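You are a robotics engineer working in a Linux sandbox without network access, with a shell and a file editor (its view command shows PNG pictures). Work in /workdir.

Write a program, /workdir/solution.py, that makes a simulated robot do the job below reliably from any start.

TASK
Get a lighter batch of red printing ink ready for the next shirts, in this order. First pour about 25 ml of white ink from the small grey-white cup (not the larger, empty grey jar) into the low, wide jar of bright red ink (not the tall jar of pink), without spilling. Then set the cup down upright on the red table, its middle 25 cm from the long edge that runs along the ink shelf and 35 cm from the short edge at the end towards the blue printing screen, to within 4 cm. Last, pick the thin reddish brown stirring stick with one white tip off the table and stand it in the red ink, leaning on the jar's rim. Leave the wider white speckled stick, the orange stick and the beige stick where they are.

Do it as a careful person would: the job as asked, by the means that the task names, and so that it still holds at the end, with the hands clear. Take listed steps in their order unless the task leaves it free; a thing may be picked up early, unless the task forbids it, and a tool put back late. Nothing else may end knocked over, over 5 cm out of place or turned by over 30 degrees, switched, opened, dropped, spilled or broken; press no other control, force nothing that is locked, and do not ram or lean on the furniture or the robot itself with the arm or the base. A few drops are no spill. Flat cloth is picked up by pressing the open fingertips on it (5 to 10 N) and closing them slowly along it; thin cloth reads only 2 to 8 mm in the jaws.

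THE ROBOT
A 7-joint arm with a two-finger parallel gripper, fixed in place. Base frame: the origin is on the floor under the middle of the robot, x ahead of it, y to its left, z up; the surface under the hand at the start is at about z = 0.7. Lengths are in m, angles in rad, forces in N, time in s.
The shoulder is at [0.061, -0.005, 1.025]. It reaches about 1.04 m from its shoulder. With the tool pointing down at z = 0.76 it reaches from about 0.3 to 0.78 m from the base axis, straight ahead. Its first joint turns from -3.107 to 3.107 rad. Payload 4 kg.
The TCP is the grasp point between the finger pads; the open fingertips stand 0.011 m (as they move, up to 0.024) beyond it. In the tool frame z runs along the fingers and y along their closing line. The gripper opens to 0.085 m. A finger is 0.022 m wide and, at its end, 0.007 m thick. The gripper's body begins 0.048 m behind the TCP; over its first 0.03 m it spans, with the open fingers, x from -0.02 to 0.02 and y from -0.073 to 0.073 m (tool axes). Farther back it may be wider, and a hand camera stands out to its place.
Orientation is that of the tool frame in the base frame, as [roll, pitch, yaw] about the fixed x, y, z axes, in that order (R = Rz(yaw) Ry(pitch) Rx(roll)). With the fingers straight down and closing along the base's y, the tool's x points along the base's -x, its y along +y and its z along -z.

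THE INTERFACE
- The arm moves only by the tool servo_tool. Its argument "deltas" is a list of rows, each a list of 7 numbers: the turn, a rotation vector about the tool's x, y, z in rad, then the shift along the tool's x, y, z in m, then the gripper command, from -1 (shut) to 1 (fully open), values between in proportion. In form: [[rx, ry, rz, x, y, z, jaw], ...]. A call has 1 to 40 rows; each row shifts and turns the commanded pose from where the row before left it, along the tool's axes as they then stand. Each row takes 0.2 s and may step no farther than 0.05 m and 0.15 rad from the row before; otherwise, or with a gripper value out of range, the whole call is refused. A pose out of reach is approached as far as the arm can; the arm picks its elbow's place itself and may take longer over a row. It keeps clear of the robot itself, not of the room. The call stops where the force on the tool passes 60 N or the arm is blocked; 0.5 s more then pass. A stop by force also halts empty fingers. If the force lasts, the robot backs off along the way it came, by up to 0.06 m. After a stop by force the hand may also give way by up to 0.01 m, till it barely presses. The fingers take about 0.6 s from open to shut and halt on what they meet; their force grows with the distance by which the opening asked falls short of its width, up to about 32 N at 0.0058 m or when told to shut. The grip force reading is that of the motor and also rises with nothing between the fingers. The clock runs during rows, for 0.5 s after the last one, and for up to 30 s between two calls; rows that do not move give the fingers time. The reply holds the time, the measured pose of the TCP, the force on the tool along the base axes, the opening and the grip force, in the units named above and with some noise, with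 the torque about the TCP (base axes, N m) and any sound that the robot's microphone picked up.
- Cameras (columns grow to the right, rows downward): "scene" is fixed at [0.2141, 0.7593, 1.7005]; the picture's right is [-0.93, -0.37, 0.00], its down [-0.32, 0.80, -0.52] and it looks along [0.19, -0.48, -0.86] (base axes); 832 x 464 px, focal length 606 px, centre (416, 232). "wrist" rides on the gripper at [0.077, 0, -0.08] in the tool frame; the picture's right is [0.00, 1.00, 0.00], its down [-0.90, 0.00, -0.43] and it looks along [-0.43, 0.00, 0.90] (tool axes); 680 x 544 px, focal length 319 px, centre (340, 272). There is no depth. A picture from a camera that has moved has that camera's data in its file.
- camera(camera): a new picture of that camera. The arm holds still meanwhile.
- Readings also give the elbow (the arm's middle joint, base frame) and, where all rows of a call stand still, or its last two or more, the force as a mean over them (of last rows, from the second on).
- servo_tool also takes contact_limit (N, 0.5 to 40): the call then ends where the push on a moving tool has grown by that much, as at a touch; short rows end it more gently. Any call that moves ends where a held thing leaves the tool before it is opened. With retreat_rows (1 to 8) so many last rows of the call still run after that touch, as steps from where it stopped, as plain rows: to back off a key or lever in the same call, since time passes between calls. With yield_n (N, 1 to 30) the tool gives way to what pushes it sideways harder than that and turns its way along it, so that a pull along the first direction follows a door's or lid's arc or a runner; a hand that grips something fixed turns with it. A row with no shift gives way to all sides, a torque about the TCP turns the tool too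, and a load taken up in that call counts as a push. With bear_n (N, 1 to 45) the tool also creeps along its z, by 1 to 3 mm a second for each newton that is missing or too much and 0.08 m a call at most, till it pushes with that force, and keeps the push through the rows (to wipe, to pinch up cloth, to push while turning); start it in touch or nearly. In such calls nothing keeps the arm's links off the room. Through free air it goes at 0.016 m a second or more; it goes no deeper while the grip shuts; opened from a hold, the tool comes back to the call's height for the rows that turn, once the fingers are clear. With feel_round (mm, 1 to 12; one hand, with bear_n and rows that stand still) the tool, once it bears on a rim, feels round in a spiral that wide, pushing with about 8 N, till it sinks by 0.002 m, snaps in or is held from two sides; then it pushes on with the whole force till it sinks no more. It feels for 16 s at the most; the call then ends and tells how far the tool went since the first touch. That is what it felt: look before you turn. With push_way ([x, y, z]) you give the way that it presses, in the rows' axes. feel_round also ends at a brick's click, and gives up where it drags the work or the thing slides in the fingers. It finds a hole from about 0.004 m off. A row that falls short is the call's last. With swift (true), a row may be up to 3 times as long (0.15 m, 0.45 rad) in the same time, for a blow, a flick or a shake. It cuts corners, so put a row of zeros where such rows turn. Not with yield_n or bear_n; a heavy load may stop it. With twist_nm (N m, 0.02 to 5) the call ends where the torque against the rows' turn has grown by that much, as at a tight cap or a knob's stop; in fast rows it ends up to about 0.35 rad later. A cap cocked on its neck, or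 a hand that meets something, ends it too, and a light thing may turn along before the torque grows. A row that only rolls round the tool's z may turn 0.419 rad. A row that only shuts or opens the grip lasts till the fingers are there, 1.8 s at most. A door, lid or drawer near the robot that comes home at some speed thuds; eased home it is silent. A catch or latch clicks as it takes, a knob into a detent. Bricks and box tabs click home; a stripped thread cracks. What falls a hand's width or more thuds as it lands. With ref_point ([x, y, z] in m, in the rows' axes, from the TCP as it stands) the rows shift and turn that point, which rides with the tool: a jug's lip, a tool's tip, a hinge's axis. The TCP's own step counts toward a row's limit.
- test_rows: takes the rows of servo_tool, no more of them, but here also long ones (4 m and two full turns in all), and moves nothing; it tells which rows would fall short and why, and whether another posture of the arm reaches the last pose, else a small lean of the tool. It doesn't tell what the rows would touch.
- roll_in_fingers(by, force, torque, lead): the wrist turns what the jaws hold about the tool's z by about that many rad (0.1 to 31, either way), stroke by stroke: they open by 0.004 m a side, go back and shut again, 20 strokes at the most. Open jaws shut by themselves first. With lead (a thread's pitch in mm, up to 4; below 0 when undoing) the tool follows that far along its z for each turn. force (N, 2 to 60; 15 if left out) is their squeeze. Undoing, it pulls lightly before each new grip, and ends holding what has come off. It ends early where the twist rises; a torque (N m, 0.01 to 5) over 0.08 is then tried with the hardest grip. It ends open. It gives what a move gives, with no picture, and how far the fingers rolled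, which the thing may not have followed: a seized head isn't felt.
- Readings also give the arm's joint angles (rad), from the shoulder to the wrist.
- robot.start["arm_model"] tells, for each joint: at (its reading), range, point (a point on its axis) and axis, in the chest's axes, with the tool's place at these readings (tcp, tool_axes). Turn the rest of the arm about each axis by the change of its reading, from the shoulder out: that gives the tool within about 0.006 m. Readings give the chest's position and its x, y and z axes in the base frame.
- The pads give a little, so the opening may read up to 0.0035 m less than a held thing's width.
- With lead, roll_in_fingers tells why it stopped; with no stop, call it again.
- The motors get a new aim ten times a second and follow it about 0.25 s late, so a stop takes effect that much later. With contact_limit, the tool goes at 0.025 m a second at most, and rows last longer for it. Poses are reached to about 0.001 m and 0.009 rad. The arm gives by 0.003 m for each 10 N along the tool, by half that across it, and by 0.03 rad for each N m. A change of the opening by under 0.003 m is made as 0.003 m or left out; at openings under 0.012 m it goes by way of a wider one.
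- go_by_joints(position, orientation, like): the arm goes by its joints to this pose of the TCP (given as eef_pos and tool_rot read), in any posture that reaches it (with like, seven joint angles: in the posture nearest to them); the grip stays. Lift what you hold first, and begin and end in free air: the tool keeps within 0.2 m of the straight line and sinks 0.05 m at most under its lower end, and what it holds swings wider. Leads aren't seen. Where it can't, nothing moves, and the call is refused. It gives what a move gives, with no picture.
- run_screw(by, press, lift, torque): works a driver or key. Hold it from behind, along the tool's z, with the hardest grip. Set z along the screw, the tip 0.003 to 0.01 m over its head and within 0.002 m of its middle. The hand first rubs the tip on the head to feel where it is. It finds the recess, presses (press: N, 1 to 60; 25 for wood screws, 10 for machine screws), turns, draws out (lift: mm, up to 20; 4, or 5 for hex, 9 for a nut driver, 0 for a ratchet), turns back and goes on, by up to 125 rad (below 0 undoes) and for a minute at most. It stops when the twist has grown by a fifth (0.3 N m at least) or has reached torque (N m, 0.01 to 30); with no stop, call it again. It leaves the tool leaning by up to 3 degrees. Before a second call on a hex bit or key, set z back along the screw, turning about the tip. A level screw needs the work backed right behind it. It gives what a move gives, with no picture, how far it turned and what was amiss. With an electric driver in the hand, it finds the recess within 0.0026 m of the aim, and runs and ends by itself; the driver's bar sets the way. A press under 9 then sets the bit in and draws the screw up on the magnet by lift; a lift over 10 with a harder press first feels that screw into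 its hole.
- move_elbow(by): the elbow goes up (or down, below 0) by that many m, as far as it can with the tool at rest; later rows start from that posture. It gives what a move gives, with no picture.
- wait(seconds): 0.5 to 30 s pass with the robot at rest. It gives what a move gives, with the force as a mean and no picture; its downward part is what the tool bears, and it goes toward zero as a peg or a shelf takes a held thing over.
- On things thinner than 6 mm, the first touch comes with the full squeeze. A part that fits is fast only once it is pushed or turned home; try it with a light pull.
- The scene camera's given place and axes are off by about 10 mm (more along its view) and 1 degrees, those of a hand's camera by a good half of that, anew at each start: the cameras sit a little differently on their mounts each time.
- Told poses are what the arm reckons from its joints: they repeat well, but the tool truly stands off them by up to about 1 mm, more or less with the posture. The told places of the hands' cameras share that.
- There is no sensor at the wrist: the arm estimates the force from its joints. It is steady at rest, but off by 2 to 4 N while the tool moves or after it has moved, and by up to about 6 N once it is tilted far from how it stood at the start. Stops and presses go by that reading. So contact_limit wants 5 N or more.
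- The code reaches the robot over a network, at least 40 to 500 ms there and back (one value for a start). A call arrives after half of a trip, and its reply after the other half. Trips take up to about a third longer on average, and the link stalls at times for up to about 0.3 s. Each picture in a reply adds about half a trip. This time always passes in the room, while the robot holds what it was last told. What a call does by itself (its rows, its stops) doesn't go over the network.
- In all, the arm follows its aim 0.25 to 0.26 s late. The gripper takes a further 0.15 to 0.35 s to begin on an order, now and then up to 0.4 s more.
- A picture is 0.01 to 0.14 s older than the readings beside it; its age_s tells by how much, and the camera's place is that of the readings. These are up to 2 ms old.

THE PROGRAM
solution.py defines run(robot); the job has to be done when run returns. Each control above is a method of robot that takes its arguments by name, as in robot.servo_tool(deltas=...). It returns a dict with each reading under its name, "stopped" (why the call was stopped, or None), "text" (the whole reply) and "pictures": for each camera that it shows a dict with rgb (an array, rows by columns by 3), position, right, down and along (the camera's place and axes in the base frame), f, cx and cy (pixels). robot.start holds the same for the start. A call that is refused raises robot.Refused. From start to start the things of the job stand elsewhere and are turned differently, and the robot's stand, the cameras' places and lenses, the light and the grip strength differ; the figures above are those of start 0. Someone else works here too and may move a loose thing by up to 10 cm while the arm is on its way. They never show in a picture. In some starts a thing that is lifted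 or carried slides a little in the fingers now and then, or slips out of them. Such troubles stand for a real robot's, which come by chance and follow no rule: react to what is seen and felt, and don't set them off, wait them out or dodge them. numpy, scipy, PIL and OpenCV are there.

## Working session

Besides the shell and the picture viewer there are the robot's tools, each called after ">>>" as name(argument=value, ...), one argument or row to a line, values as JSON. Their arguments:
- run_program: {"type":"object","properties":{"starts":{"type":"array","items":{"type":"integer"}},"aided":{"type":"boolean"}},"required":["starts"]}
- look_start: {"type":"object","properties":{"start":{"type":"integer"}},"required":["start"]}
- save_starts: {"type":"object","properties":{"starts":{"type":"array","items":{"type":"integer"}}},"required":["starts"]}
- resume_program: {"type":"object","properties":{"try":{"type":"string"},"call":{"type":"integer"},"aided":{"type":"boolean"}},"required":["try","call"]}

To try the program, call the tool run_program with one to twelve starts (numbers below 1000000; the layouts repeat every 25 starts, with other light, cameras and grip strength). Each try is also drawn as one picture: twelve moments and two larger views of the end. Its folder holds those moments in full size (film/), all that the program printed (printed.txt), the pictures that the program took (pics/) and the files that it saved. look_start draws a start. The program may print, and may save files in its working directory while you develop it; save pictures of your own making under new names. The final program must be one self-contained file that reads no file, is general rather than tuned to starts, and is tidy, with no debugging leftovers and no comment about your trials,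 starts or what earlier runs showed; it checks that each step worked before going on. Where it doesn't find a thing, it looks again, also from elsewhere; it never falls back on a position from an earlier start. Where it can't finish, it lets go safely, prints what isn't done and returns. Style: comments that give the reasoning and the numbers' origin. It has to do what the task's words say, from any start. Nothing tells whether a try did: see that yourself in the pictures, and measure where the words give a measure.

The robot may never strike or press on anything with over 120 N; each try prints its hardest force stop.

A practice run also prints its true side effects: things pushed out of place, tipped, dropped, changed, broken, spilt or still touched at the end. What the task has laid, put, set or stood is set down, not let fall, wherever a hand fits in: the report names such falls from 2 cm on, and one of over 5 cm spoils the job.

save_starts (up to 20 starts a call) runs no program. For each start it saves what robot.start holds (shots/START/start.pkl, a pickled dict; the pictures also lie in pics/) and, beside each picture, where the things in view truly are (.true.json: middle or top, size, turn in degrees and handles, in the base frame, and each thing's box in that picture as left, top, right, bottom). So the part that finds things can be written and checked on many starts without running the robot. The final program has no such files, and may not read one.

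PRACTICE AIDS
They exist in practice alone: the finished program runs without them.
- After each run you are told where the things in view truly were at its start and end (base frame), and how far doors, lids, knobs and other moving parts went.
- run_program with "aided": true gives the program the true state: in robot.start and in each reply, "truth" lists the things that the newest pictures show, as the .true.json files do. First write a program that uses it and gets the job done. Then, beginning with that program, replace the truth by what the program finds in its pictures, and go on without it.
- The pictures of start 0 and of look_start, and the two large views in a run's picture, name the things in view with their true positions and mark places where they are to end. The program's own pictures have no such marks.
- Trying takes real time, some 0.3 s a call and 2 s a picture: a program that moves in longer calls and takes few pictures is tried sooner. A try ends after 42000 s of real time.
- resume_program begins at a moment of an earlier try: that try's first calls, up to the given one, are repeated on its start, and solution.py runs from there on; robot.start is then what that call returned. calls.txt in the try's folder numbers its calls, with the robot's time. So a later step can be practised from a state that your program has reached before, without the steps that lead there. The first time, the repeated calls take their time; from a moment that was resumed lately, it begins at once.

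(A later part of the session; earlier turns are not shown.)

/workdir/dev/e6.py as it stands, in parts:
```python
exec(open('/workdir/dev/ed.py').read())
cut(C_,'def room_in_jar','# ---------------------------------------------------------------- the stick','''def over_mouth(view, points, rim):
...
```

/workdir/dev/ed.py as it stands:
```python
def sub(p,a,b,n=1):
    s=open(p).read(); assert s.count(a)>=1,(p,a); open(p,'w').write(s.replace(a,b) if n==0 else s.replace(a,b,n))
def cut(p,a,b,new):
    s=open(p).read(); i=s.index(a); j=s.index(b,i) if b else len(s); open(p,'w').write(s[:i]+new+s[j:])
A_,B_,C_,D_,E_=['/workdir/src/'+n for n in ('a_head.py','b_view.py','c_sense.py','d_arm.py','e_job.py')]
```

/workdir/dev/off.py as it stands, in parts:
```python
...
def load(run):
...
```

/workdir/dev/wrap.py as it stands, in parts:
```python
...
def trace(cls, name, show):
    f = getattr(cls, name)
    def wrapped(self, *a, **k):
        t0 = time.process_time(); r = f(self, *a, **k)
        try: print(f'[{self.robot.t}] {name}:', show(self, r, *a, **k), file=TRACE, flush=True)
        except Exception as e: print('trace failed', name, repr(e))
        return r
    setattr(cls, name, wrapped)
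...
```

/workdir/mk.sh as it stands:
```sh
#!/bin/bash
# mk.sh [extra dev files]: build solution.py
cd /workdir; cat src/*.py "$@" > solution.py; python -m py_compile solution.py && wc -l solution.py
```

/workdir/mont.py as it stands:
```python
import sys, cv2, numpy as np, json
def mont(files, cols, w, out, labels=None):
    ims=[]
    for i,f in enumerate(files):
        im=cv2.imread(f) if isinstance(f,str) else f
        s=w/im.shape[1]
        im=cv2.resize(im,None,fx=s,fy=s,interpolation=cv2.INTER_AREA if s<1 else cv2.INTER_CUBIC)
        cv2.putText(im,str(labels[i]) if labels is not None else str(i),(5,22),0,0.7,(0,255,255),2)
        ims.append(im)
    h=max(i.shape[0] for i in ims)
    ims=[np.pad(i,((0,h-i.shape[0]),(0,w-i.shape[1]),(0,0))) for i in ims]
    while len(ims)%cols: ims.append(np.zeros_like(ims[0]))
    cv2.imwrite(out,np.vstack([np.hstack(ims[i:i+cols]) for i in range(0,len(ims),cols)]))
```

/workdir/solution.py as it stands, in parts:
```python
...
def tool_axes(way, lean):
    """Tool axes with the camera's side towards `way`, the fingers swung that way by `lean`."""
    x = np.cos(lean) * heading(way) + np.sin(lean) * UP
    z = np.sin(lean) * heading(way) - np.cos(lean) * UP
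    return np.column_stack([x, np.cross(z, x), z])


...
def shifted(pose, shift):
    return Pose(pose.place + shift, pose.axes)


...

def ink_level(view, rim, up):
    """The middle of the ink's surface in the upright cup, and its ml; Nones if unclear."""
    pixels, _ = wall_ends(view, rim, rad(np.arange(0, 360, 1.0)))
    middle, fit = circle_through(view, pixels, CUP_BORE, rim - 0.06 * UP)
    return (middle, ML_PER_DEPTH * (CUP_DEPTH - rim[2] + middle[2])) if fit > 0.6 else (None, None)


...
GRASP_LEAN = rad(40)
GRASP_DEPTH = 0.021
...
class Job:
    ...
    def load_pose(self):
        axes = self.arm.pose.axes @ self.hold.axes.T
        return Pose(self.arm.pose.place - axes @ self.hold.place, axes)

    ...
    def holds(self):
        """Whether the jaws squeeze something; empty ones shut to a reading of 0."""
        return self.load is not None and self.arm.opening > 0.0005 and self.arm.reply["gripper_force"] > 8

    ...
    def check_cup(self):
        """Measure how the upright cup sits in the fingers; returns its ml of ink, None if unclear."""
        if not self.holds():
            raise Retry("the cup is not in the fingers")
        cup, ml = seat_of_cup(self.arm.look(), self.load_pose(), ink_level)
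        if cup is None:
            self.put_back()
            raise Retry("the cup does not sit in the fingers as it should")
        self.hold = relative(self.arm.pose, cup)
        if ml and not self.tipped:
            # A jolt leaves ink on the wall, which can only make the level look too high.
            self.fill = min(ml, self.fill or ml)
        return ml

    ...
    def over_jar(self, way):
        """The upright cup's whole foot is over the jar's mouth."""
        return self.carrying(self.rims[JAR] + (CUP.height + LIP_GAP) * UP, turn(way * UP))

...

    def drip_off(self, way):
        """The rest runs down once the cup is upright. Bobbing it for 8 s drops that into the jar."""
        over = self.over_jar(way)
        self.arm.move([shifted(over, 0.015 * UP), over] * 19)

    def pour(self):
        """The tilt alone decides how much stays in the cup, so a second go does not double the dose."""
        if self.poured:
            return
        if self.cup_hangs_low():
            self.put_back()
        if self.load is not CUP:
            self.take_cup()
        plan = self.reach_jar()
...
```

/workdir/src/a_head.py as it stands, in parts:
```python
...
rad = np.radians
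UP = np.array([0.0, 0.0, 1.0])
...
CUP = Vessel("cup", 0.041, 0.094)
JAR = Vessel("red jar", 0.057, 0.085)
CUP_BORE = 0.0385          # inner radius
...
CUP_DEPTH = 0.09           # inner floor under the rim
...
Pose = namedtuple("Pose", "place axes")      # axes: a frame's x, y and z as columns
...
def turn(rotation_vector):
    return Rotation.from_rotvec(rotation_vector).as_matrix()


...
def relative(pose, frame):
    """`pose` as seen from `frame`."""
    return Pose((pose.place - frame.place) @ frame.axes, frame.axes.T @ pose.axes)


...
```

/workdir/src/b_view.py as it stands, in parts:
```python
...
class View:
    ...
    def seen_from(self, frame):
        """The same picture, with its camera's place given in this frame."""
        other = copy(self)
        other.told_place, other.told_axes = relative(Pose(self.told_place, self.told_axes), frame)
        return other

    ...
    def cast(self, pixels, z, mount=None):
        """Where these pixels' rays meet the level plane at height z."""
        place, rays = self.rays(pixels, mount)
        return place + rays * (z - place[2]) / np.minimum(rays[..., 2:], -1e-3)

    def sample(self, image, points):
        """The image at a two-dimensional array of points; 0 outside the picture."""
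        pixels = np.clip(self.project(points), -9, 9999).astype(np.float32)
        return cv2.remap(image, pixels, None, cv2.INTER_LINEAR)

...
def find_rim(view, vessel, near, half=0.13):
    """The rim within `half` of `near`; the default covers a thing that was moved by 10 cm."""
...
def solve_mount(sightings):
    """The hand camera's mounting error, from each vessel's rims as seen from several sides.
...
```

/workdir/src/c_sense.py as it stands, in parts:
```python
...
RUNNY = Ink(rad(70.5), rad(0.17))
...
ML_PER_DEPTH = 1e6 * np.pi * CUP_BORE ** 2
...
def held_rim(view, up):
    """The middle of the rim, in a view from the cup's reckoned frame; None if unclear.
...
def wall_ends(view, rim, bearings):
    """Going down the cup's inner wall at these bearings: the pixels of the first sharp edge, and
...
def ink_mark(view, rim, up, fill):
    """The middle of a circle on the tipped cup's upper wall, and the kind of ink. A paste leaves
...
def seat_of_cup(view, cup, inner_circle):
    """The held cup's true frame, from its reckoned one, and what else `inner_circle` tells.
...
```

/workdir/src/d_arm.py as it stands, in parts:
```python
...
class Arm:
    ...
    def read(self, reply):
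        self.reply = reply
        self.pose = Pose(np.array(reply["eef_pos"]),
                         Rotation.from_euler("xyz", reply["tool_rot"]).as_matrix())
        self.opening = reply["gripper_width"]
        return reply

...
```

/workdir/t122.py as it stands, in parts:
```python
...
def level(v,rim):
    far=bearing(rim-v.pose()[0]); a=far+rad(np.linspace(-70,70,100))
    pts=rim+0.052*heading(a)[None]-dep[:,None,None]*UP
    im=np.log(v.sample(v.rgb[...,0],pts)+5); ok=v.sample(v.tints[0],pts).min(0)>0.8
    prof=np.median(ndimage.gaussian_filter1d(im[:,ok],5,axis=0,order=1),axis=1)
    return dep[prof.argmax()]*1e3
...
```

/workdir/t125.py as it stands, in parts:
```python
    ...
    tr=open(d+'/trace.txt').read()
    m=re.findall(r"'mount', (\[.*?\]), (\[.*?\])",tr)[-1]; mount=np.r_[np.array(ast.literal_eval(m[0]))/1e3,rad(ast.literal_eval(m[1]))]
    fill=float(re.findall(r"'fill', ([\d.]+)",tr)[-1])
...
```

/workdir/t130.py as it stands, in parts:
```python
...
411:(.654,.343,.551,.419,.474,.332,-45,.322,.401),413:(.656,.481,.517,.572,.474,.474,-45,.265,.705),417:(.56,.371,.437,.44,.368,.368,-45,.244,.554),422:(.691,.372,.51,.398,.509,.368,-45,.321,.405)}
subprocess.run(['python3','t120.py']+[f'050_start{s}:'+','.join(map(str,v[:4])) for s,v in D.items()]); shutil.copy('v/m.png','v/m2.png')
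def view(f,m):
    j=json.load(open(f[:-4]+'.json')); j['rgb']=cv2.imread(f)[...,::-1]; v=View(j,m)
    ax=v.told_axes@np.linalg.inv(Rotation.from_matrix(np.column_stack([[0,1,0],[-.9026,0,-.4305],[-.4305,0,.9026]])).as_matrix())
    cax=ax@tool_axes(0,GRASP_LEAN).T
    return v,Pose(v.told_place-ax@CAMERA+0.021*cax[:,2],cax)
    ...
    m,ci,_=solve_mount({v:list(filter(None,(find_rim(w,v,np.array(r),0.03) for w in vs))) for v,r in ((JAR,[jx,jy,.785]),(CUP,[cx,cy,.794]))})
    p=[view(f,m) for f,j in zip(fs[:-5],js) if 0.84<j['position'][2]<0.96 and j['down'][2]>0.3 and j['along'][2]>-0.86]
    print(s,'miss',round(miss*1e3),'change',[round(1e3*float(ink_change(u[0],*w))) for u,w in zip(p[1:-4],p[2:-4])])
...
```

```bash
cd /workdir && cp dev/clean_050.py solution.py && cat runs/053*/trace.txt | cut -c1-200; grep -h "^fill" runs/045*/printed.txt
```

```text
[92.6] check_cup: ('hold', [1.1, -0.8, -10.2], 'ml', None, 'w', 0.0773, 28.3, ([-0.1, -2.5, -0.3], 4))
[95.7] check_tipped_cup: ('paste', 'tilt', 47.84, 'true', 48, [2.4, -1.0, -5.7], 0.0773)
[97.6] check_tipped_cup: ('paste', 'tilt', 75.34, 'true', 75, [3.3, -0.7, -5.6], 0.0773)
   change 94.2   over True[99.1] check_tipped_cup: ('paste', 'tilt', 76.47, 'true', 77, [3.0, -0.6, -5.5], 0.0773)
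   change 68.9   over True[100.8] check_tipped_cup: ('paste', 'tilt', 76.34, 'true', 77, [2.9, -1.1, -5.4], 0.0773)
   change 57.8   over True[102.5] check_tipped_cup: ('paste', 'tilt', 76.91, 'true', 77, [3.0, -0.8, -5.5], 0.0773)
   change 35.1   over True[103.8] check_tipped_cup: ('paste', 'tilt', 76.25, 'true', 76, [2.9, -0.7, -5.5], 0.0773)
   change 26.6   over True[105.0] check_tipped_cup: ('paste', 'tilt', 76.83, 'true', 77, [2.9, -0.5, -5.4], 0.0773)
   change 23.6   over True[106.2] check_tipped_cup: ('paste', 'tilt', 76.44, 'true', 77, [3.1, -0.8, -5.3], 0.0773)
   change 19.4   over True[107.4] drain: (True, 'aim', 76.57, 'fill', 136.0)
fill 109.5 aim 82.6 tilt 82.2 true 82 dt 13.4 paste [109.2, 81.7, 39.4, 29.4, 15.3]
fill 119.3 aim 80.4 tilt 80.2 true 80 dt 12.9 paste [91.9, 58.1, 47.3, 27.4, 18.5, 19.2]
fill 119.0 aim 73.2 tilt 73.0 true 73 dt 11.0 runny []
fill 143.7 aim 74.8 tilt 75.1 true 75 dt 11.9 paste [83.8, 54.5, 39.6, 27.4, 17.0]
fill 129.7 aim 78.0 tilt 78.1 true 78 dt 12.0 paste [107.5, 68.0, 49.8, 30.8, 23.3]
fill 118.2 aim 80.6 tilt 80.7 true 81 dt 15.8 paste [63.7, 0.2, 64.5, 76.7, 46.9, 38.5, 24.4, 21.0, 14.5, 7.4]
fill 142.9 aim 75.0 tilt 75.0 true 75 dt 12.1 paste [86.1, 56.8, 43.6, 29.5, 18.1, 20.3, 10.8]
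fill 130.1 aim 77.9 tilt 78.1 true 78 dt 10.9 paste [114.6, 66.7, 48.2, 26.0, 25.9, 9.8]
fill 150.0 aim 73.4 tilt 72.9 true 73 dt 14.6 paste [68.8, 43.8, 30.5, 29.0]
fill 119.0 aim 73.2 tilt 72.8 true 73 dt 10.9 runny []
fill 130.7 aim 77.8 tilt 77.5 true 77 dt 12.1 paste [116.7, 54.9, 39.5, 29.8, 20.7, 13.2, 15.4]
fill 116.2 aim 81.1 tilt 81.1 true 81 dt 11.7 paste [110.7, 74.0, 43.3, 27.4, 20.7, 11.6, 16.9]
```

```bash
cd /workdir && cat > t133.py <<'EOF'
src=open('t130.py').read()
exec(src[:src.index('subprocess.run')]); exec(src[src.index('def view'):src.index('ims=[]')])
m=np.array([0.00017505,0.005255,-0.00289908,-0.00882303,-0.0007095,-0.01499022])
a=[f'runs/050_start402/pics/{n:03d}_wrist.png' for n in (59,62,64,66,68,71,73,75,77,80,82,85,87,94)]
b=sorted(glob.glob('runs/053_start402/pics/*_wrist.png'))[-14:]
ims=[];lab=[]
for fs in (a,b):
    rel=None
    for i,f in enumerate(fs):
        v,c0=view(f,m); c=c0 if rel is None else Pose(c0.place+c0.axes@rel.place,c0.axes@rel.axes)
        cup,k=seat_of_cup(v,c,lambda *x: ink_mark(*x,136))
        if cup and k: rel=relative(cup,c0)
        cup=cup or c
        tl=np.degrees(np.arccos(min(1,cup.axes[2,2]))); print(f[5:8],f[-13:-10],round(tl,1),k is RUNNY,np.round(relative(cup,c0).place*1e3,1))
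        if i in (2,4,8,9,12,13):
            g=cup.place+(np.mgrid[45:-45:-.3,45:-45:-.3].transpose(1,2,0)/1e3)@cup.axes[:,:2].T-0.06*cup.axes[:,2]
            g=cup.place+1.4*(g-cup.place+0.06*cup.axes[:,2])-0.06*cup.axes[:,2]
            im=np.clip(v.sample(v.rgb,g)*1.8,0,255)[...,::-1].astype(np.uint8)
            ims.append(np.ascontiguousarray(im)); lab.append(f'{f[5:8]} {i} {tl:.0f}')
mont(ims,6,290,'v/m.png',lab)
EOF
python3 t133.py
```

```text
050 059 48.9 False [-3.  -0.4 -6.7]
050 062 74.4 False [-4.1 -0.4 -7.5]
050 064 78.3 False [-4.2 -0.4 -7.5]
050 066 78.6 False [-4.2 -0.4 -7.5]
050 068 78.4 False [-4.2 -0.4 -7.5]
050 071 78.3 False [-4.1 -0.4 -7.5]
050 073 78.4 False [-4.2 -0.4 -7.6]
050 075 78.9 False [-4.2 -0.4 -7.5]
050 077 78.5 False [-4.2 -0.4 -7.6]
050 080 66.7 False [-4.2 -0.4 -7.6]
050 082 66.2 False [-4.2 -0.4 -7.6]
050 085 63.4 True [-5.3 -0.4 -8.3]
050 087 63.1 True [-5.4 -0.4 -8.4]
050 094 7.5 False [ -5.8  -0.4 -15.4]
053 062 47.8 False [ -3.1  -0.4 -16. ]
053 064 75.5 False [ -3.1  -0.4 -16.2]
053 066 76.7 False [ -3.1  -0.4 -16.3]
053 069 76.5 False [ -3.1  -0.4 -16.2]
053 071 77.1 False [ -3.1  -0.4 -16.3]
053 073 76.5 False [ -3.1  -0.4 -16.2]
053 075 77.0 False [ -3.1  -0.4 -16.2]
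053 078 76.6 False [ -3.1  -0.4 -16.2]
053 080 76.7 False [ -3.1  -0.4 -16.3]
053 082 60.9 False [ -3.9  -0.4 -16.9]
053 085 61.1 False [ -3.9  -0.4 -16.9]
053 087 55.8 True [ -5.   -0.4 -18.2]
053 090 56.0 True [ -5.1  -0.4 -18.1]
053 094 9.2 False [ -4.8  -0.3 -23. ]
```

View /workdir/v/m.png

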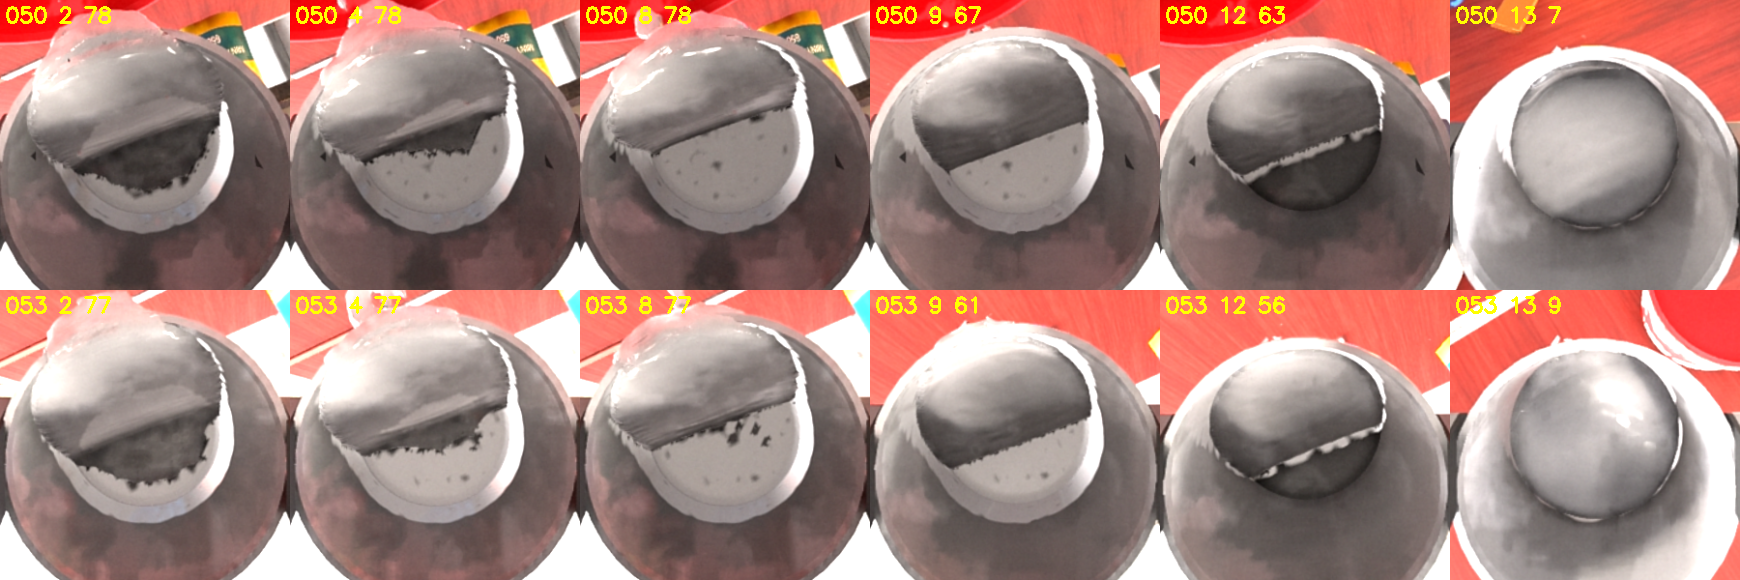

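```bash
cd /workdir && cat > t134.py <<'EOF'
src=open('t130.py').read()
exec(src[:src.index('subprocess.run')]); exec(src[src.index('def view'):src.index('ims=[]')])
m0=np.array([0.00017505,0.005255,-0.00289908,-0.00882303,-0.0007095,-0.01499022])
fs=sorted(glob.glob('runs/050_start402/pics/*_wrist.png')); k=[i for i,f in enumerate(fs) if '059_' in f][0]
_ct=circle_through; FIT=[]
def circle_through(v,p,r,*a):
    out=_ct(v,p,r,*a)
    if r==CUP_BORE: FIT.append(round(float(out[1]),2))
    return out
rng=np.random.default_rng(0)
for trial in range(5):
    m=m0+(trial>0)*rng.normal(size=6)*[2e-4,2e-4,2e-4,7e-4,7e-4,7e-4]
    rel=None; out=[]
    for f in fs[k-4:k]:
        v,c0=view(f,m); c=c0 if rel is None else Pose(c0.place+c0.axes@rel.place,c0.axes@rel.axes)
        FIT.clear(); cup,ml=seat_of_cup(v,c,ink_level); rel=relative(cup,c0)
        out.append((f[-13:-10],ml and round(float(ml),1),list(FIT),round(float(rel.place[2]*1e3),1),round(float(np.degrees(rel.axes[0,2])),1)))
    print(out)
for fill in (136,132,128):
    v,c0=view(fs[k+4],m0); c=Pose(c0.place+c0.axes@[-.004,0,-.0075],c0.axes@turn([0,-rad(9),0]))
    cup,_=seat_of_cup(v,c,lambda *x: ink_mark(*x,fill)); print(fill,'aim',76.8+.227*(135-fill),'seen',np.degrees(np.arccos(cup.axes[2,2])))
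mont([cv2.imread(f)[200:520,180:500].copy() for f in fs[k-4:k]],4,420,'v/m.png',[f[-13:-10] for f in fs[k-4:k]])
EOF
python3 t134.py; for f in runs/0{38,39,40,45}*/trace.txt; do grep -E "check_cup:|drain:" $f | sed -E 's/^.*(\[[0-9.]+\] (check_cup|drain))/\1/' | sed -E "s/\[[0-9.]+\] check_cup: \('hold', \[[^,]*,[^,]*, ([^]]*)\], 'ml', /\1:/; s/, 'w'.*//" | sed '/drain/,$d' | tr '\n' ' '; echo; done 2>/dev/null
```

```text
[('049', 135.8, [0.82], -0.5, 0.3), ('052', 136.1, [0.82], -0.6, 0.4), ('056', 123.4, [0.61, 0.6], -3.8, -0.8), ('057', 123.3, [0.61], -3.8, -0.9)]
[('049', 136.0, [0.82], -0.5, 0.4), ('052', 136.1, [0.82], -0.5, 0.4), ('056', 123.4, [0.6, 0.6], -3.7, -0.8), ('057', 123.4, [0.61], -3.7, -0.8)]
[('049', 136.0, [0.82], -0.3, 0.4), ('052', 136.1, [0.82], -0.3, 0.4), ('056', None, [0.6, 0.6], -3.5, -0.7), ('057', 123.5, [0.61], -3.5, -0.8)]
[('049', 135.9, [0.82], -0.6, 0.3), ('052', 136.1, [0.81], -0.6, 0.3), ('056', 123.4, [0.61, 0.61], -3.8, -0.9), ('057', 123.4, [0.61], -3.8, -0.9)]
[('049', 136.1, [0.82], -0.4, 0.4), ('052', 136.1, [0.81], -0.4, 0.4), ('056', None, [0.61, 0.59], -3.7, -0.7), ('057', 123.7, [0.64, 0.6], -3.6, -0.9)]
136 aim 76.573 seen 78.43589639127465
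132 aim 77.481 seen 78.77902593750464
128 aim 78.389 seen 79.14156652112095


-20.2:130.6 -20.5:130.9 -20.3:131.0 
-20.8:147.0 -20.9:146.7 -20.7:146.9 
-20.2:126.7 -20.2:127.0 -20.3:126.9 
-19.8:110.8 -20.3:109.5 -19.8:117.5 -20.3:117.5 
-19.9:119.6 -19.8:119.8 -20.0:119.3 
-20.4:119.0 -20.1:119.6 -19.8:124.9 
-20.6:143.7 -20.0:144.9 -20.4:145.8 
-21.1:129.8 -21.0:130.0 -21.4:129.7 
-19.8:119.0 -20.0:119.0 -19.8:118.2 
-20.0:143.0 -19.3:143.0 -19.9:142.9 
-20.3:130.7 -20.4:131.5 -20.4:130.1 
-21.5:150.3 -21.4:150.4 -21.7:150.0 
-19.5:119.4 -19.6:119.6 -19.2:119.0 
-19.4:130.8 -18.8:130.9 -18.7:130.7 -19.1:130.8 
-18.8:116.7 -18.2:116.2 -18.6:116.7 
```

View /workdir/v/m.png

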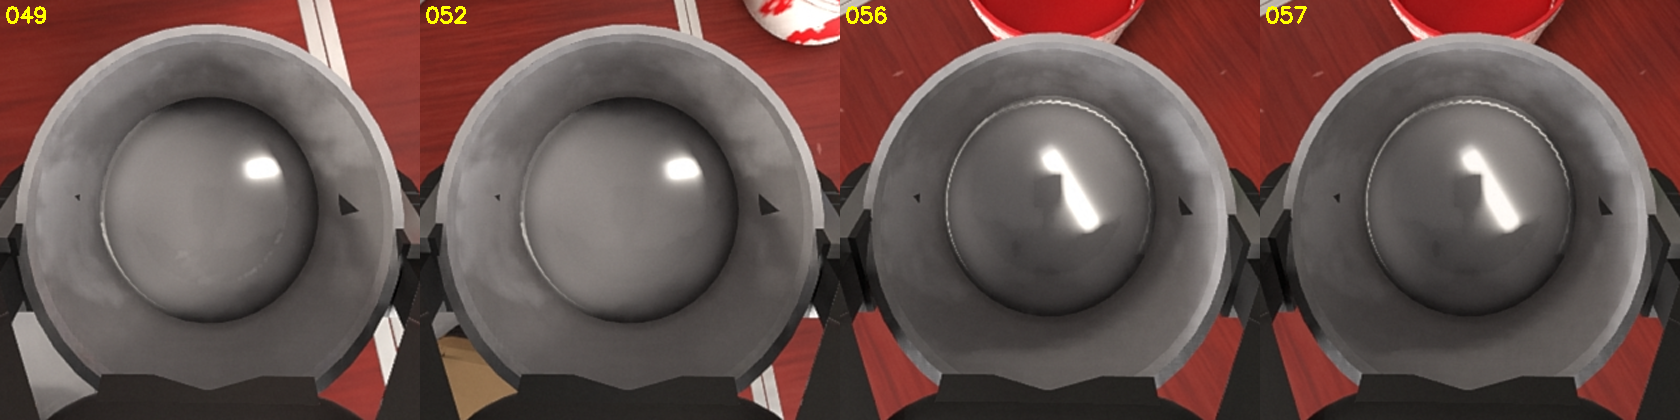

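```bash
cd /workdir && cat > t135.py <<'EOF'
import sys,pickle
src=open('t130.py').read()
exec(src[:src.index('subprocess.run')]); exec(src[src.index('def view'):src.index('ims=[]')])
D5=D; s2=open('t127.py').read(); exec(s2[s2.index('D={'):s2.index('subprocess.run')]); D4=D
_ct=circle_through; FIT=[]
def circle_through(v,p,r,*a):
    out=_ct(v,p,r,*a)
    if r==CUP_BORE: FIT.append(round(float(out[1]),2))
    return out
import re
runs=sorted(glob.glob('runs/03[3489]_*')+glob.glob('runs/04[056]_*')+glob.glob('runs/050_*'))[int(sys.argv[1])::2]
res={}
for r in runs:
    s=int(r.split('start')[1])
    fs=sorted(glob.glob(f'{r}/pics/*_wrist.png'))
    if len(fs)<20: continue
    js=[json.load(open(f[:-4]+'.json')) for f in fs]
    if r[5:8] in('046','050'):
        x,y,jx,jy,tx,ty,a,cx,cy={**D4,**D5}[s]
        vs=[view(f,np.zeros(6))[0] for f in fs[:12]]
        m,ci,_=solve_mount({v:list(filter(None,(find_rim(w,v,np.array(q),0.03) for w in vs))) for v,q in ((JAR,[jx,jy,.785]),(CUP,[cx,cy,.794]))})
    else:
        try: g=re.findall(r"'mount', (\[.*?\]), (\[.*?\])",open(r+'/trace.txt').read())[-1]; m=np.r_[np.array(eval(g[0]))/1e3,rad(eval(g[1]))]
        except Exception: continue
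    k=[i for i,j in enumerate(js) if 0.84<j['position'][2]<0.96 and j['down'][2]>0.3 and j['along'][2]>-0.86]
    if not k: continue
    rel=None; out=[]; keep=[]
    for f in fs[k[0]-4:k[0]-1]:
        v,c0=view(f,m); c=c0 if rel is None else Pose(c0.place+c0.axes@rel.place,c0.axes@rel.axes)
        FIT.clear(); cup,ml=seat_of_cup(v,c,ink_level)
        if cup is None: out.append('nocup'); continue
        rel=relative(cup,c0); keep.append((f,m,tuple(c)))
        out.append((ml and round(float(ml),1),FIT[-1]))
    print(r[5:],out,flush=True); res[r]=keep
pickle.dump(res,open(f'v/levels{sys.argv[1]}.pkl','wb'))
EOF
export OMP_NUM_THREADS=1; (timeout 500 python3 t135.py 0 > v/l0.txt 2>&1 & timeout 500 python3 t135.py 1 > v/l1.txt 2>&1; wait); sort v/l0.txt v/l1.txt
```

```text
040_start14 [(130.6, 0.78), (131.0, 0.81), (130.8, 0.7)]
040_start16 [(147.3, 0.71), (146.7, 0.71), (146.9, 0.84)]
040_start22 [(126.7, 0.71), (126.9, 0.75), (126.6, 0.72)]
045_start213 [(109.5, 0.64), (117.7, 0.62), (117.2, 0.65)]
045_start214 [(119.4, 0.77), (120.0, 0.79), (119.3, 0.71)]
045_start215 [(118.9, 0.79), (119.6, 0.71), (124.5, 0.75)]
045_start216 [(143.9, 0.7), (144.8, 0.68), (145.8, 0.81)]
045_start217 [(129.9, 0.82), (130.0, 0.82), (129.9, 0.69)]
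045_start218 [(119.1, 0.75), (119.2, 0.77), (118.1, 0.72)]
045_start219 [(142.9, 0.85), (142.8, 0.88), (142.9, 0.71)]
045_start220 [(131.0, 0.84), (131.6, 0.82), (130.3, 0.72)]
045_start221 [(150.2, 0.85), (150.5, 0.86), (149.9, 0.78)]
045_start222 [(119.2, 0.74), (119.4, 0.75), (119.2, 0.74)]
045_start223 [(130.8, 0.73), (130.8, 0.73), (130.8, 0.72)]
045_start224 [(116.6, 0.77), (116.3, 0.68), (116.7, 0.75)]
046_start301 [(136.7, 0.84), (136.6, 0.86), (136.8, 0.74)]
046_start303 [(118.2, 0.88), (118.1, 0.91), (116.9, 0.82)]
046_start305 [(118.3, 0.68), (118.5, 0.66), (118.4, 0.67)]
046_start308 [(143.9, 0.71), (148.5, 0.68), (149.0, 0.78)]
046_start310 [(139.2, 0.9), (139.2, 0.89), (139.1, 0.72)]
046_start312 [(143.1, 0.86), (143.3, 0.88), (142.2, 0.71)]
046_start316 [(131.7, 0.71), (131.5, 0.71), (132.3, 0.7)]
046_start319 [(138.7, 0.86), (138.8, 0.86), (136.2, 0.68)]
046_start320 [(143.8, 0.88), (143.9, 0.84), (143.1, 0.72)]
046_start324 [(142.0, 0.8), (141.9, 0.84), (140.4, 0.84)]
050_start400 [(151.9, 0.85), (151.8, 0.84), (151.5, 0.76)]
050_start402 [(135.8, 0.82), (136.1, 0.82), (123.4, 0.6)]
050_start404 [(111.9, 0.85), (112.2, 0.84), (111.4, 0.82)]
050_start406 [(144.0, 0.88), (144.8, 0.88), (143.6, 0.74)]
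050_start407 [(134.0, 0.76), (134.4, 0.78), (134.4, 0.77)]
050_start409 [(137.9, 0.82), (138.6, 0.86), (138.0, 0.72)]
050_start411 [(137.1, 0.74), (137.6, 0.74), (137.2, 0.79)]
050_start413 [(None, 0.51), (None, 0.51), (None, 0.6)]
050_start417 [(125.4, 0.83), (125.6, 0.86), (124.9, 0.77)]
050_start422 [(152.9, 0.76), (152.9, 0.76), (153.0, 0.76)]
```

```bash
cd /workdir && cat > t136.py <<'EOF'
import sys,pickle
src=open('t130.py').read()
exec(src[:src.index('subprocess.run')]); exec(src[src.index('def view'):src.index('ims=[]')])
res={**pickle.load(open('v/levels0.pkl','rb')),**pickle.load(open('v/levels1.pkl','rb'))}
for r in sorted(res):
    if r[5:8] not in ('046','050'): continue
    m=res[r][0][1]
    fs=sorted(glob.glob(f'{r}/pics/*_wrist.png')); js=[json.load(open(f[:-4]+'.json')) for f in fs]
    k=[i for i,j in enumerate(js[:-5]) if 0.84<j['position'][2]<0.96 and j['down'][2]>0.3 and j['along'][2]>-0.86]
    out=[]; off=np.zeros(3)
    for i in (k[0]-4,k[0]-2,k[0],k[-1],k[-1]+1,k[-1]+2):
        v,c0=view(fs[i],m); c=Pose(c0.place+c0.axes@off,c0.axes)
        rim=held_rim(v.seen_from(c),UP@c.axes)
        if rim is not None: off=off+rim
        out.append(None if rim is None else round(float(off[2]*1e3),1))
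    print(r[5:],out)
    if r.endswith('413'): print('   first grips',[(fs[i][-13:-10],seat_of_cup(*view(fs[i],m),ink_level)[1]) for i in range(k[0]-11,k[0]-5)])
log=pickle.load(open('runs/051_start402/log.pkl','rb')); d=log[0][1]
print(d['eef_pos'],[t for t in d.get('truth') or [] if 'white' in t['name']])
EOF
python3 t136.py
```

```text
046_start301 [0.2, 0.2, 0.1, -4.5, -4.5, -4.6]
046_start303 [0.5, 0.5, 0.4, 0.4, 0.5, 0.5]
046_start305 [-1.3, -1.3, -1.3, -1.5, -9.7, -13.0]
046_start308 [-0.7, -1.6, -1.6, -2.1, -9.3, -9.3]
046_start310 [0.2, 0.2, -0.9, -2.3, -2.1, -2.2]
046_start312 [0.2, 0.2, 0.1, 0.1, 0.0, 0.0]
046_start316 [-0.0, -0.1, -0.1, -1.0, -1.1, -1.1]
046_start319 [-0.4, -0.5, -0.5, -0.6, -0.5, -0.5]
046_start320 [-0.4, -0.4, -0.4, -1.6, -1.9, -1.9]
046_start324 [-0.7, -0.6, -0.8, -0.8, -0.8, -0.7]
050_start400 [-1.7, -1.7, -2.9, -4.6, -16.7, -16.6]
050_start402 [-0.5, -3.8, -7.1, -5.9, None, None]
050_start404 [-1.5, -1.5, -1.7, -5.7, -10.4, -10.7]
050_start406 [-0.6, -0.6, -0.6, -0.7, -0.7, -0.7]
050_start407 [-0.4, -0.4, -0.4, -0.4, -0.5, -0.5]
050_start409 [-1.1, -1.6, -1.7, -2.6, -9.5, -9.5]
050_start411 [-0.4, -0.4, -0.9, -2.8, -9.0, -9.3]
050_start413 [-1.5, -1.0, -5.7, -7.4, -9.5, -9.6]
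   first grips [('044', None), ('048', None), ('051', None), ('054', np.float64(119.6107312650044)), ('070', None), ('073', None)]
050_start417 [0.3, 0.3, 0.3, 0.3, 0.2, 0.2]
050_start422 [-0.4, -0.4, -0.5, -0.4, -0.5, -0.5]
[0.6246, 0.4064, 0.883] [{'name': 'white mixing cup', 'centre': [0.624, 0.407, 0.847], 'size': [0.08, 0.08, 0.094], 'yaw': 118.0, 'tilt': 5, 'foot_top_z': [0.796, 0.897]}]
```

```bash
cd /workdir && cat > t137.py <<'EOF'
import sys,pickle
src=open('t130.py').read()
exec(src[:src.index('subprocess.run')]); exec(src[src.index('def view'):src.index('ims=[]')])
res={**pickle.load(open('v/levels0.pkl','rb')),**pickle.load(open('v/levels1.pkl','rb'))}
ims=[];lab=[]
def show(f,m,c=None):
    v,c0=view(f,m); c=c or c0
    loc=v.seen_from(c); rim=held_rim(loc,UP@c.axes)
    if rim is None: print(f,'no rim'); return
    px,_=wall_ends(loc,rim,rad(np.arange(0,360,1.0))); mid,fit=circle_through(loc,px,CUP_BORE,rim-0.06*UP)
    ml=ML_PER_DEPTH*(CUP_DEPTH-rim[2]+mid[2]); print(f,round(ml,1),round(fit,2),np.round(rim*1e3,1))
    im=cv2.resize(cv2.imread(f)[250:470,230:450],None,fx=2,fy=2,interpolation=cv2.INTER_CUBIC)
    on=abs(np.linalg.norm((loc.cast(px,mid[2])-mid)[:,:2],axis=1)-CUP_BORE)<0.0004
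    for p,o in list(zip(px,on))[::3]: cv2.circle(im,tuple(((p-[230,250])*2+.5).astype(int).tolist()),1,(0,255,0) if o else (0,0,255),-1)
    ims.append(im); lab.append(f'{f[14:17]} {f[-13:-10]} {ml:.0f} {fit:.2f}')
r='runs/050_start413'; m=res[r][0][1]
fs=sorted(glob.glob(r+'/pics/*_wrist.png'))
for f in fs:
    if f[-13:-10] in ('048','051','054'): show(f,m)
for f,m,c in res[r]: show(f,m,Pose(*c))
f,m,c=res['runs/050_start402'][2]; show(f,m,Pose(*c))
f,m,c=res['runs/045_start213'][0]; show(f,m,Pose(*c))
mont(ims,4,440,'v/m.png',lab)
EOF
python3 t137.py
```

```text
runs/050_start413/pics/048_wrist.png 120.9 0.51 [ 0.8 -0.2 -2.2]
runs/050_start413/pics/051_wrist.png 120.8 0.52 [-0.  -0.2 -5.6]
runs/050_start413/pics/054_wrist.png 122.5 0.61 [ -0.8  -0.7 -11.9]
runs/050_start413/pics/080_wrist.png 121.4 0.51 [ 1.5 -0.6 -1.5]
runs/050_start413/pics/083_wrist.png 119.7 0.51 [-0.2  0.3  0.4]
runs/050_start413/pics/086_wrist.png 123.2 0.6 [ 0.3 -0.2 -0.6]
runs/050_start402/pics/056_wrist.png 123.4 0.61 [-0.7  0.  -3.3]
runs/045_start213/pics/072_wrist.png 109.5 0.64 [ 0.4  0.1 -0.8]
```

View /workdir/v/m.png

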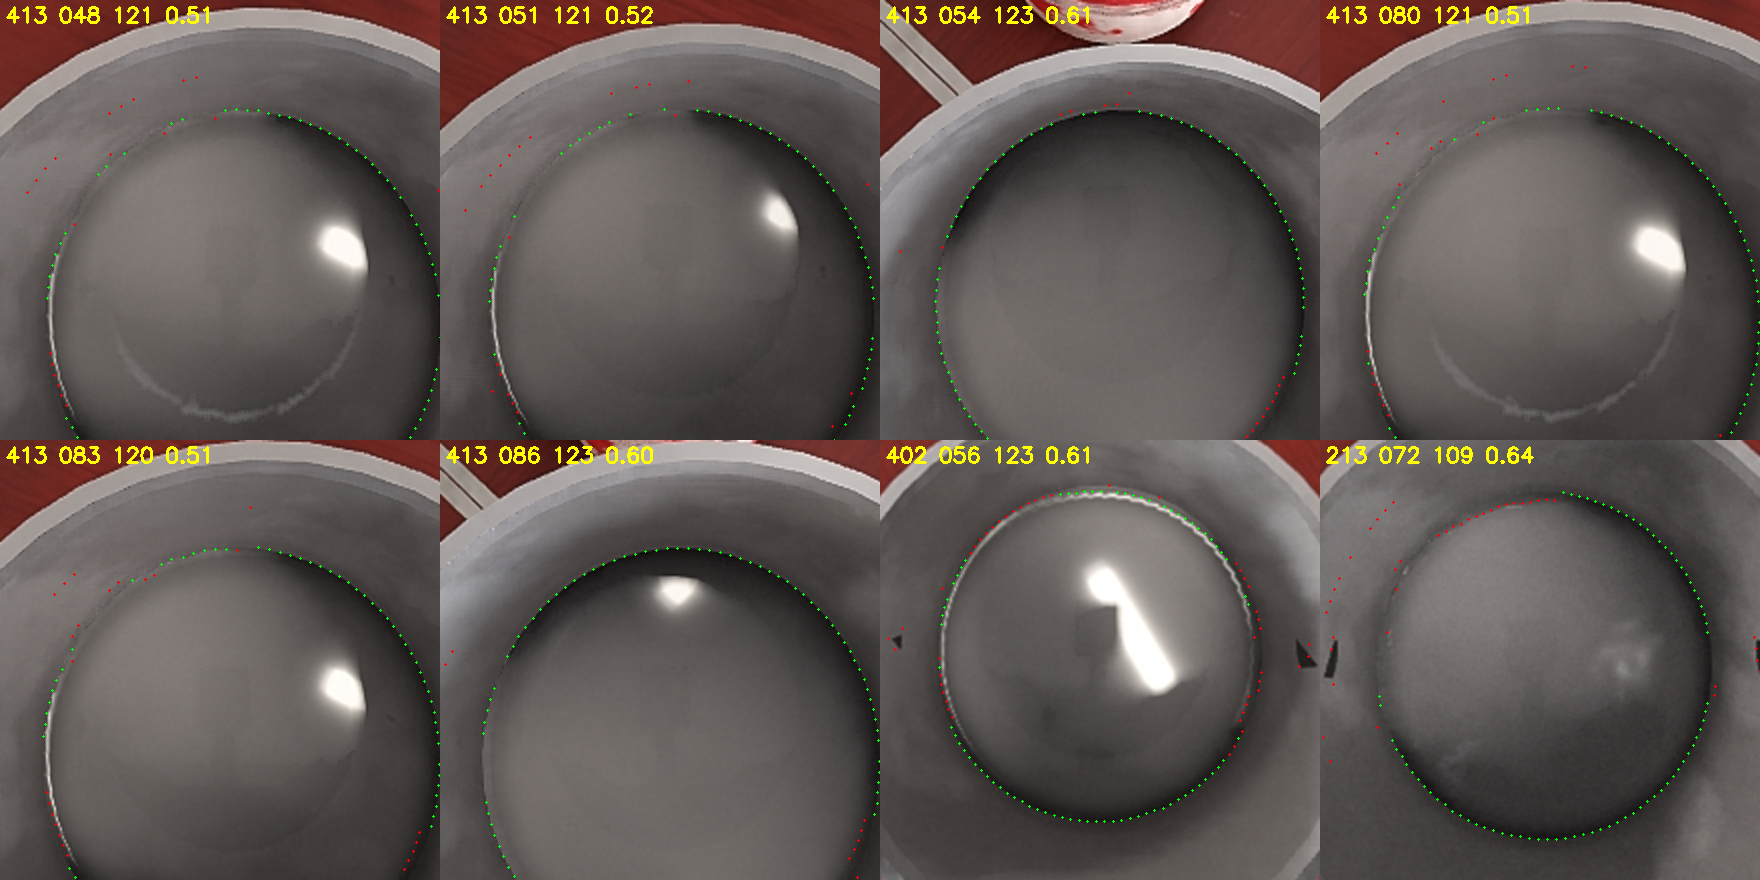

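```bash
cd /workdir && python3 - <<'EOF'
exec(open('dev/ed.py').read())
sub(C_, '''def ink_level(view, rim, up):
    """The middle of the ink's surface in the upright cup, and its ml; Nones if unclear."""
''', '''def ink_level(view, rim, up, smeared):
    """The middle of the ink's surface in the upright cup, and its ml; Nones if unclear. Half of its
    edge may be lost against the wall's shading; a smeared wall has false edges, so more must fit."""
''')
sub(C_, '''    return (middle, ML_PER_DEPTH * (CUP_DEPTH - rim[2] + middle[2])) if fit > 0.6 else (None, None)
''', '''    if fit <= (0.6 if smeared else 0.4):
        return None, None
    return middle, ML_PER_DEPTH * (CUP_DEPTH - rim[2] + middle[2])
''')
sub(E_, "self.load_pose(), ink_level)", "self.load_pose(), lambda *seen: ink_level(*seen, self.tipped))")
sub(E_, '''        if ml and not self.tipped:
            # A jolt leaves ink on the wall, which can only make the level look too high.
            self.fill = min(ml, self.fill or ml)
''', '''        # The first reading counts: a jolt on the way leaves ink on the wall, over the true level.
        self.fill = self.fill or ml
''')
cut(E_, '    def drip_off(self, way):', '    def pour(self):', '''    def drip_off(self, way):
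        """The rest runs down once the cup is upright, and 8 s of bobbing drop it into the jar.
        A cup that has slid by 4 mm is only held there, since the grip matters more than a drop."""
        for _ in range(4):
            self.check_cup()
            over = self.over_jar(way)
            if -self.hold.place[2] > GRASP_DEPTH - 0.004:
                self.arm.move([shifted(over, 0.015 * UP), over] * 4)
            else:
                self.arm.move([over], step=0.01)
                self.arm.wait(1)

''')
EOF
./mk.sh && python3 -c "import solution" && awk 'length>120' solution.py | wc -l && grep -n "ink_level" solution.py && diff dev/clean_050.py solution.py; cp solution.py dev/clean_054.py
cat > t138.py <<'EOF'
import sys,pickle
src=open('t130.py').read()
exec(src[:src.index('subprocess.run')]); exec(src[src.index('def view'):src.index('ims=[]')])
res={**pickle.load(open('v/levels0.pkl','rb')),**pickle.load(open('v/levels1.pkl','rb'))}
# dry run of check_cup and drip_off on recorded pictures
for r in ('runs/050_start402','runs/050_start413','runs/050_start422'):
    job=Job.__new__(Job); job.load=CUP; job.fill=None; job.tipped=False; job.rims={JAR:np.array([.5,.4,.785])}
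    job.hold=Pose(np.array([0,0,-.021]),tool_axes(0,GRASP_LEAN))
    class A:
        opening=.077; reply={'gripper_force':30}
        def look(s): return s.v
        def move(s,p,**k): print('  move',len(p),end='')
        def wait(s,t): print(' wait',end='')
    job.arm=A()
    for f,m,c in res[r]:
        v,c0=view(f,m); job.arm.v=v; job.arm.pose=Pose(c0.place-.021*c0.axes[:,2],c0.axes@tool_axes(0,GRASP_LEAN))
        print(r[-3:],round(job.check_cup(),1),round(job.fill,1),np.round(job.hold.place*1e3,1))
    job.tipped=True; job.drip_off(0.3); job.hold=shifted(job.hold,0*UP); print()
    job.arm.pose=shifted(job.arm.pose,0.006*UP); job.hold=shifted(job.hold,0.006*UP); job.drip_off(0.3); print()
EOF
python3 t138.py
```

```text
1491 solution.py
0
494:def ink_level(view, rim, up, smeared):
1169:        cup, ml = seat_of_cup(self.arm.look(), self.load_pose(), lambda *seen: ink_level(*seen, self.tipped))
494,495c494,496
< def ink_level(view, rim, up):
<     """The middle of the ink's surface in the upright cup, and its ml; Nones if unclear."""
---
> def ink_level(view, rim, up, smeared):
>     """The middle of the ink's surface in the upright cup, and its ml; Nones if unclear. Half of its
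>     edge may be lost against the wall's shading; a smeared wall has false edges, so more must fit."""
498c499,501
<     return (middle, ML_PER_DEPTH * (CUP_DEPTH - rim[2] + middle[2])) if fit > 0.6 else (None, None)
---
>     if fit <= (0.6 if smeared else 0.4):
>         return None, None
>     return middle, ML_PER_DEPTH * (CUP_DEPTH - rim[2] + middle[2])
1166c1169
<         cup, ml = seat_of_cup(self.arm.look(), self.load_pose(), ink_level)
---
>         cup, ml = seat_of_cup(self.arm.look(), self.load_pose(), lambda *seen: ink_level(*seen, self.tipped))
1171,1173c1174,1175
<         if ml and not self.tipped:
<             # A jolt leaves ink on the wall, which can only make the level look too high.
<             self.fill = min(ml, self.fill or ml)
---
>         # The first reading counts: a jolt on the way leaves ink on the wall, over the true level.
>         self.fill = self.fill or ml
1279,1281c1281,1290
<         """The rest runs down once the cup is upright. Bobbing it for 8 s drops that into the jar."""
<         over = self.over_jar(way)
<         self.arm.move([shifted(over, 0.015 * UP), over] * 19)
---
>         """The rest runs down once the cup is upright, and 8 s of bobbing drop it into the jar.
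>         A cup that has slid by 4 mm is only held there, since the grip matters more than a drop."""
>         for _ in range(4):
>             self.check_cup()
>             over = self.over_jar(way)
>             if -self.hold.place[2] > GRASP_DEPTH - 0.004:
>                 self.arm.move([shifted(over, 0.015 * UP), over] * 4)
>             else:
>                 self.arm.move([over], step=0.01)
>                 self.arm.wait(1)
402 135.8 135.8 [ -0.6   0.5 -20.5]
402 136.1 135.8 [ -0.7   0.5 -20.5]
402 123.4 135.8 [  0.    0.4 -17.2]
  move 8  move 8  move 8  move 8
  move 1 wait  move 1 wait  move 1 wait  move 1 wait
413 121.4 121.4 [ -1.3   0.6 -19.5]
413 119.2 121.4 [ -1.3   0.3 -20. ]
413 122.8 121.4 [ -1.5   0.4 -19.4]
  move 8  move 8  move 8  move 8
  move 1 wait  move 1 wait  move 1 wait  move 1 wait
422 152.9 152.9 [  0.6   0.  -20.6]
422 152.9 152.9 [  0.6   0.  -20.6]
422 153.0 152.9 [  0.5   0.  -20.6]
  move 8  move 8  move 8  move 8
  move 1 wait  move 1 wait  move 1 wait  move 1 wait
```

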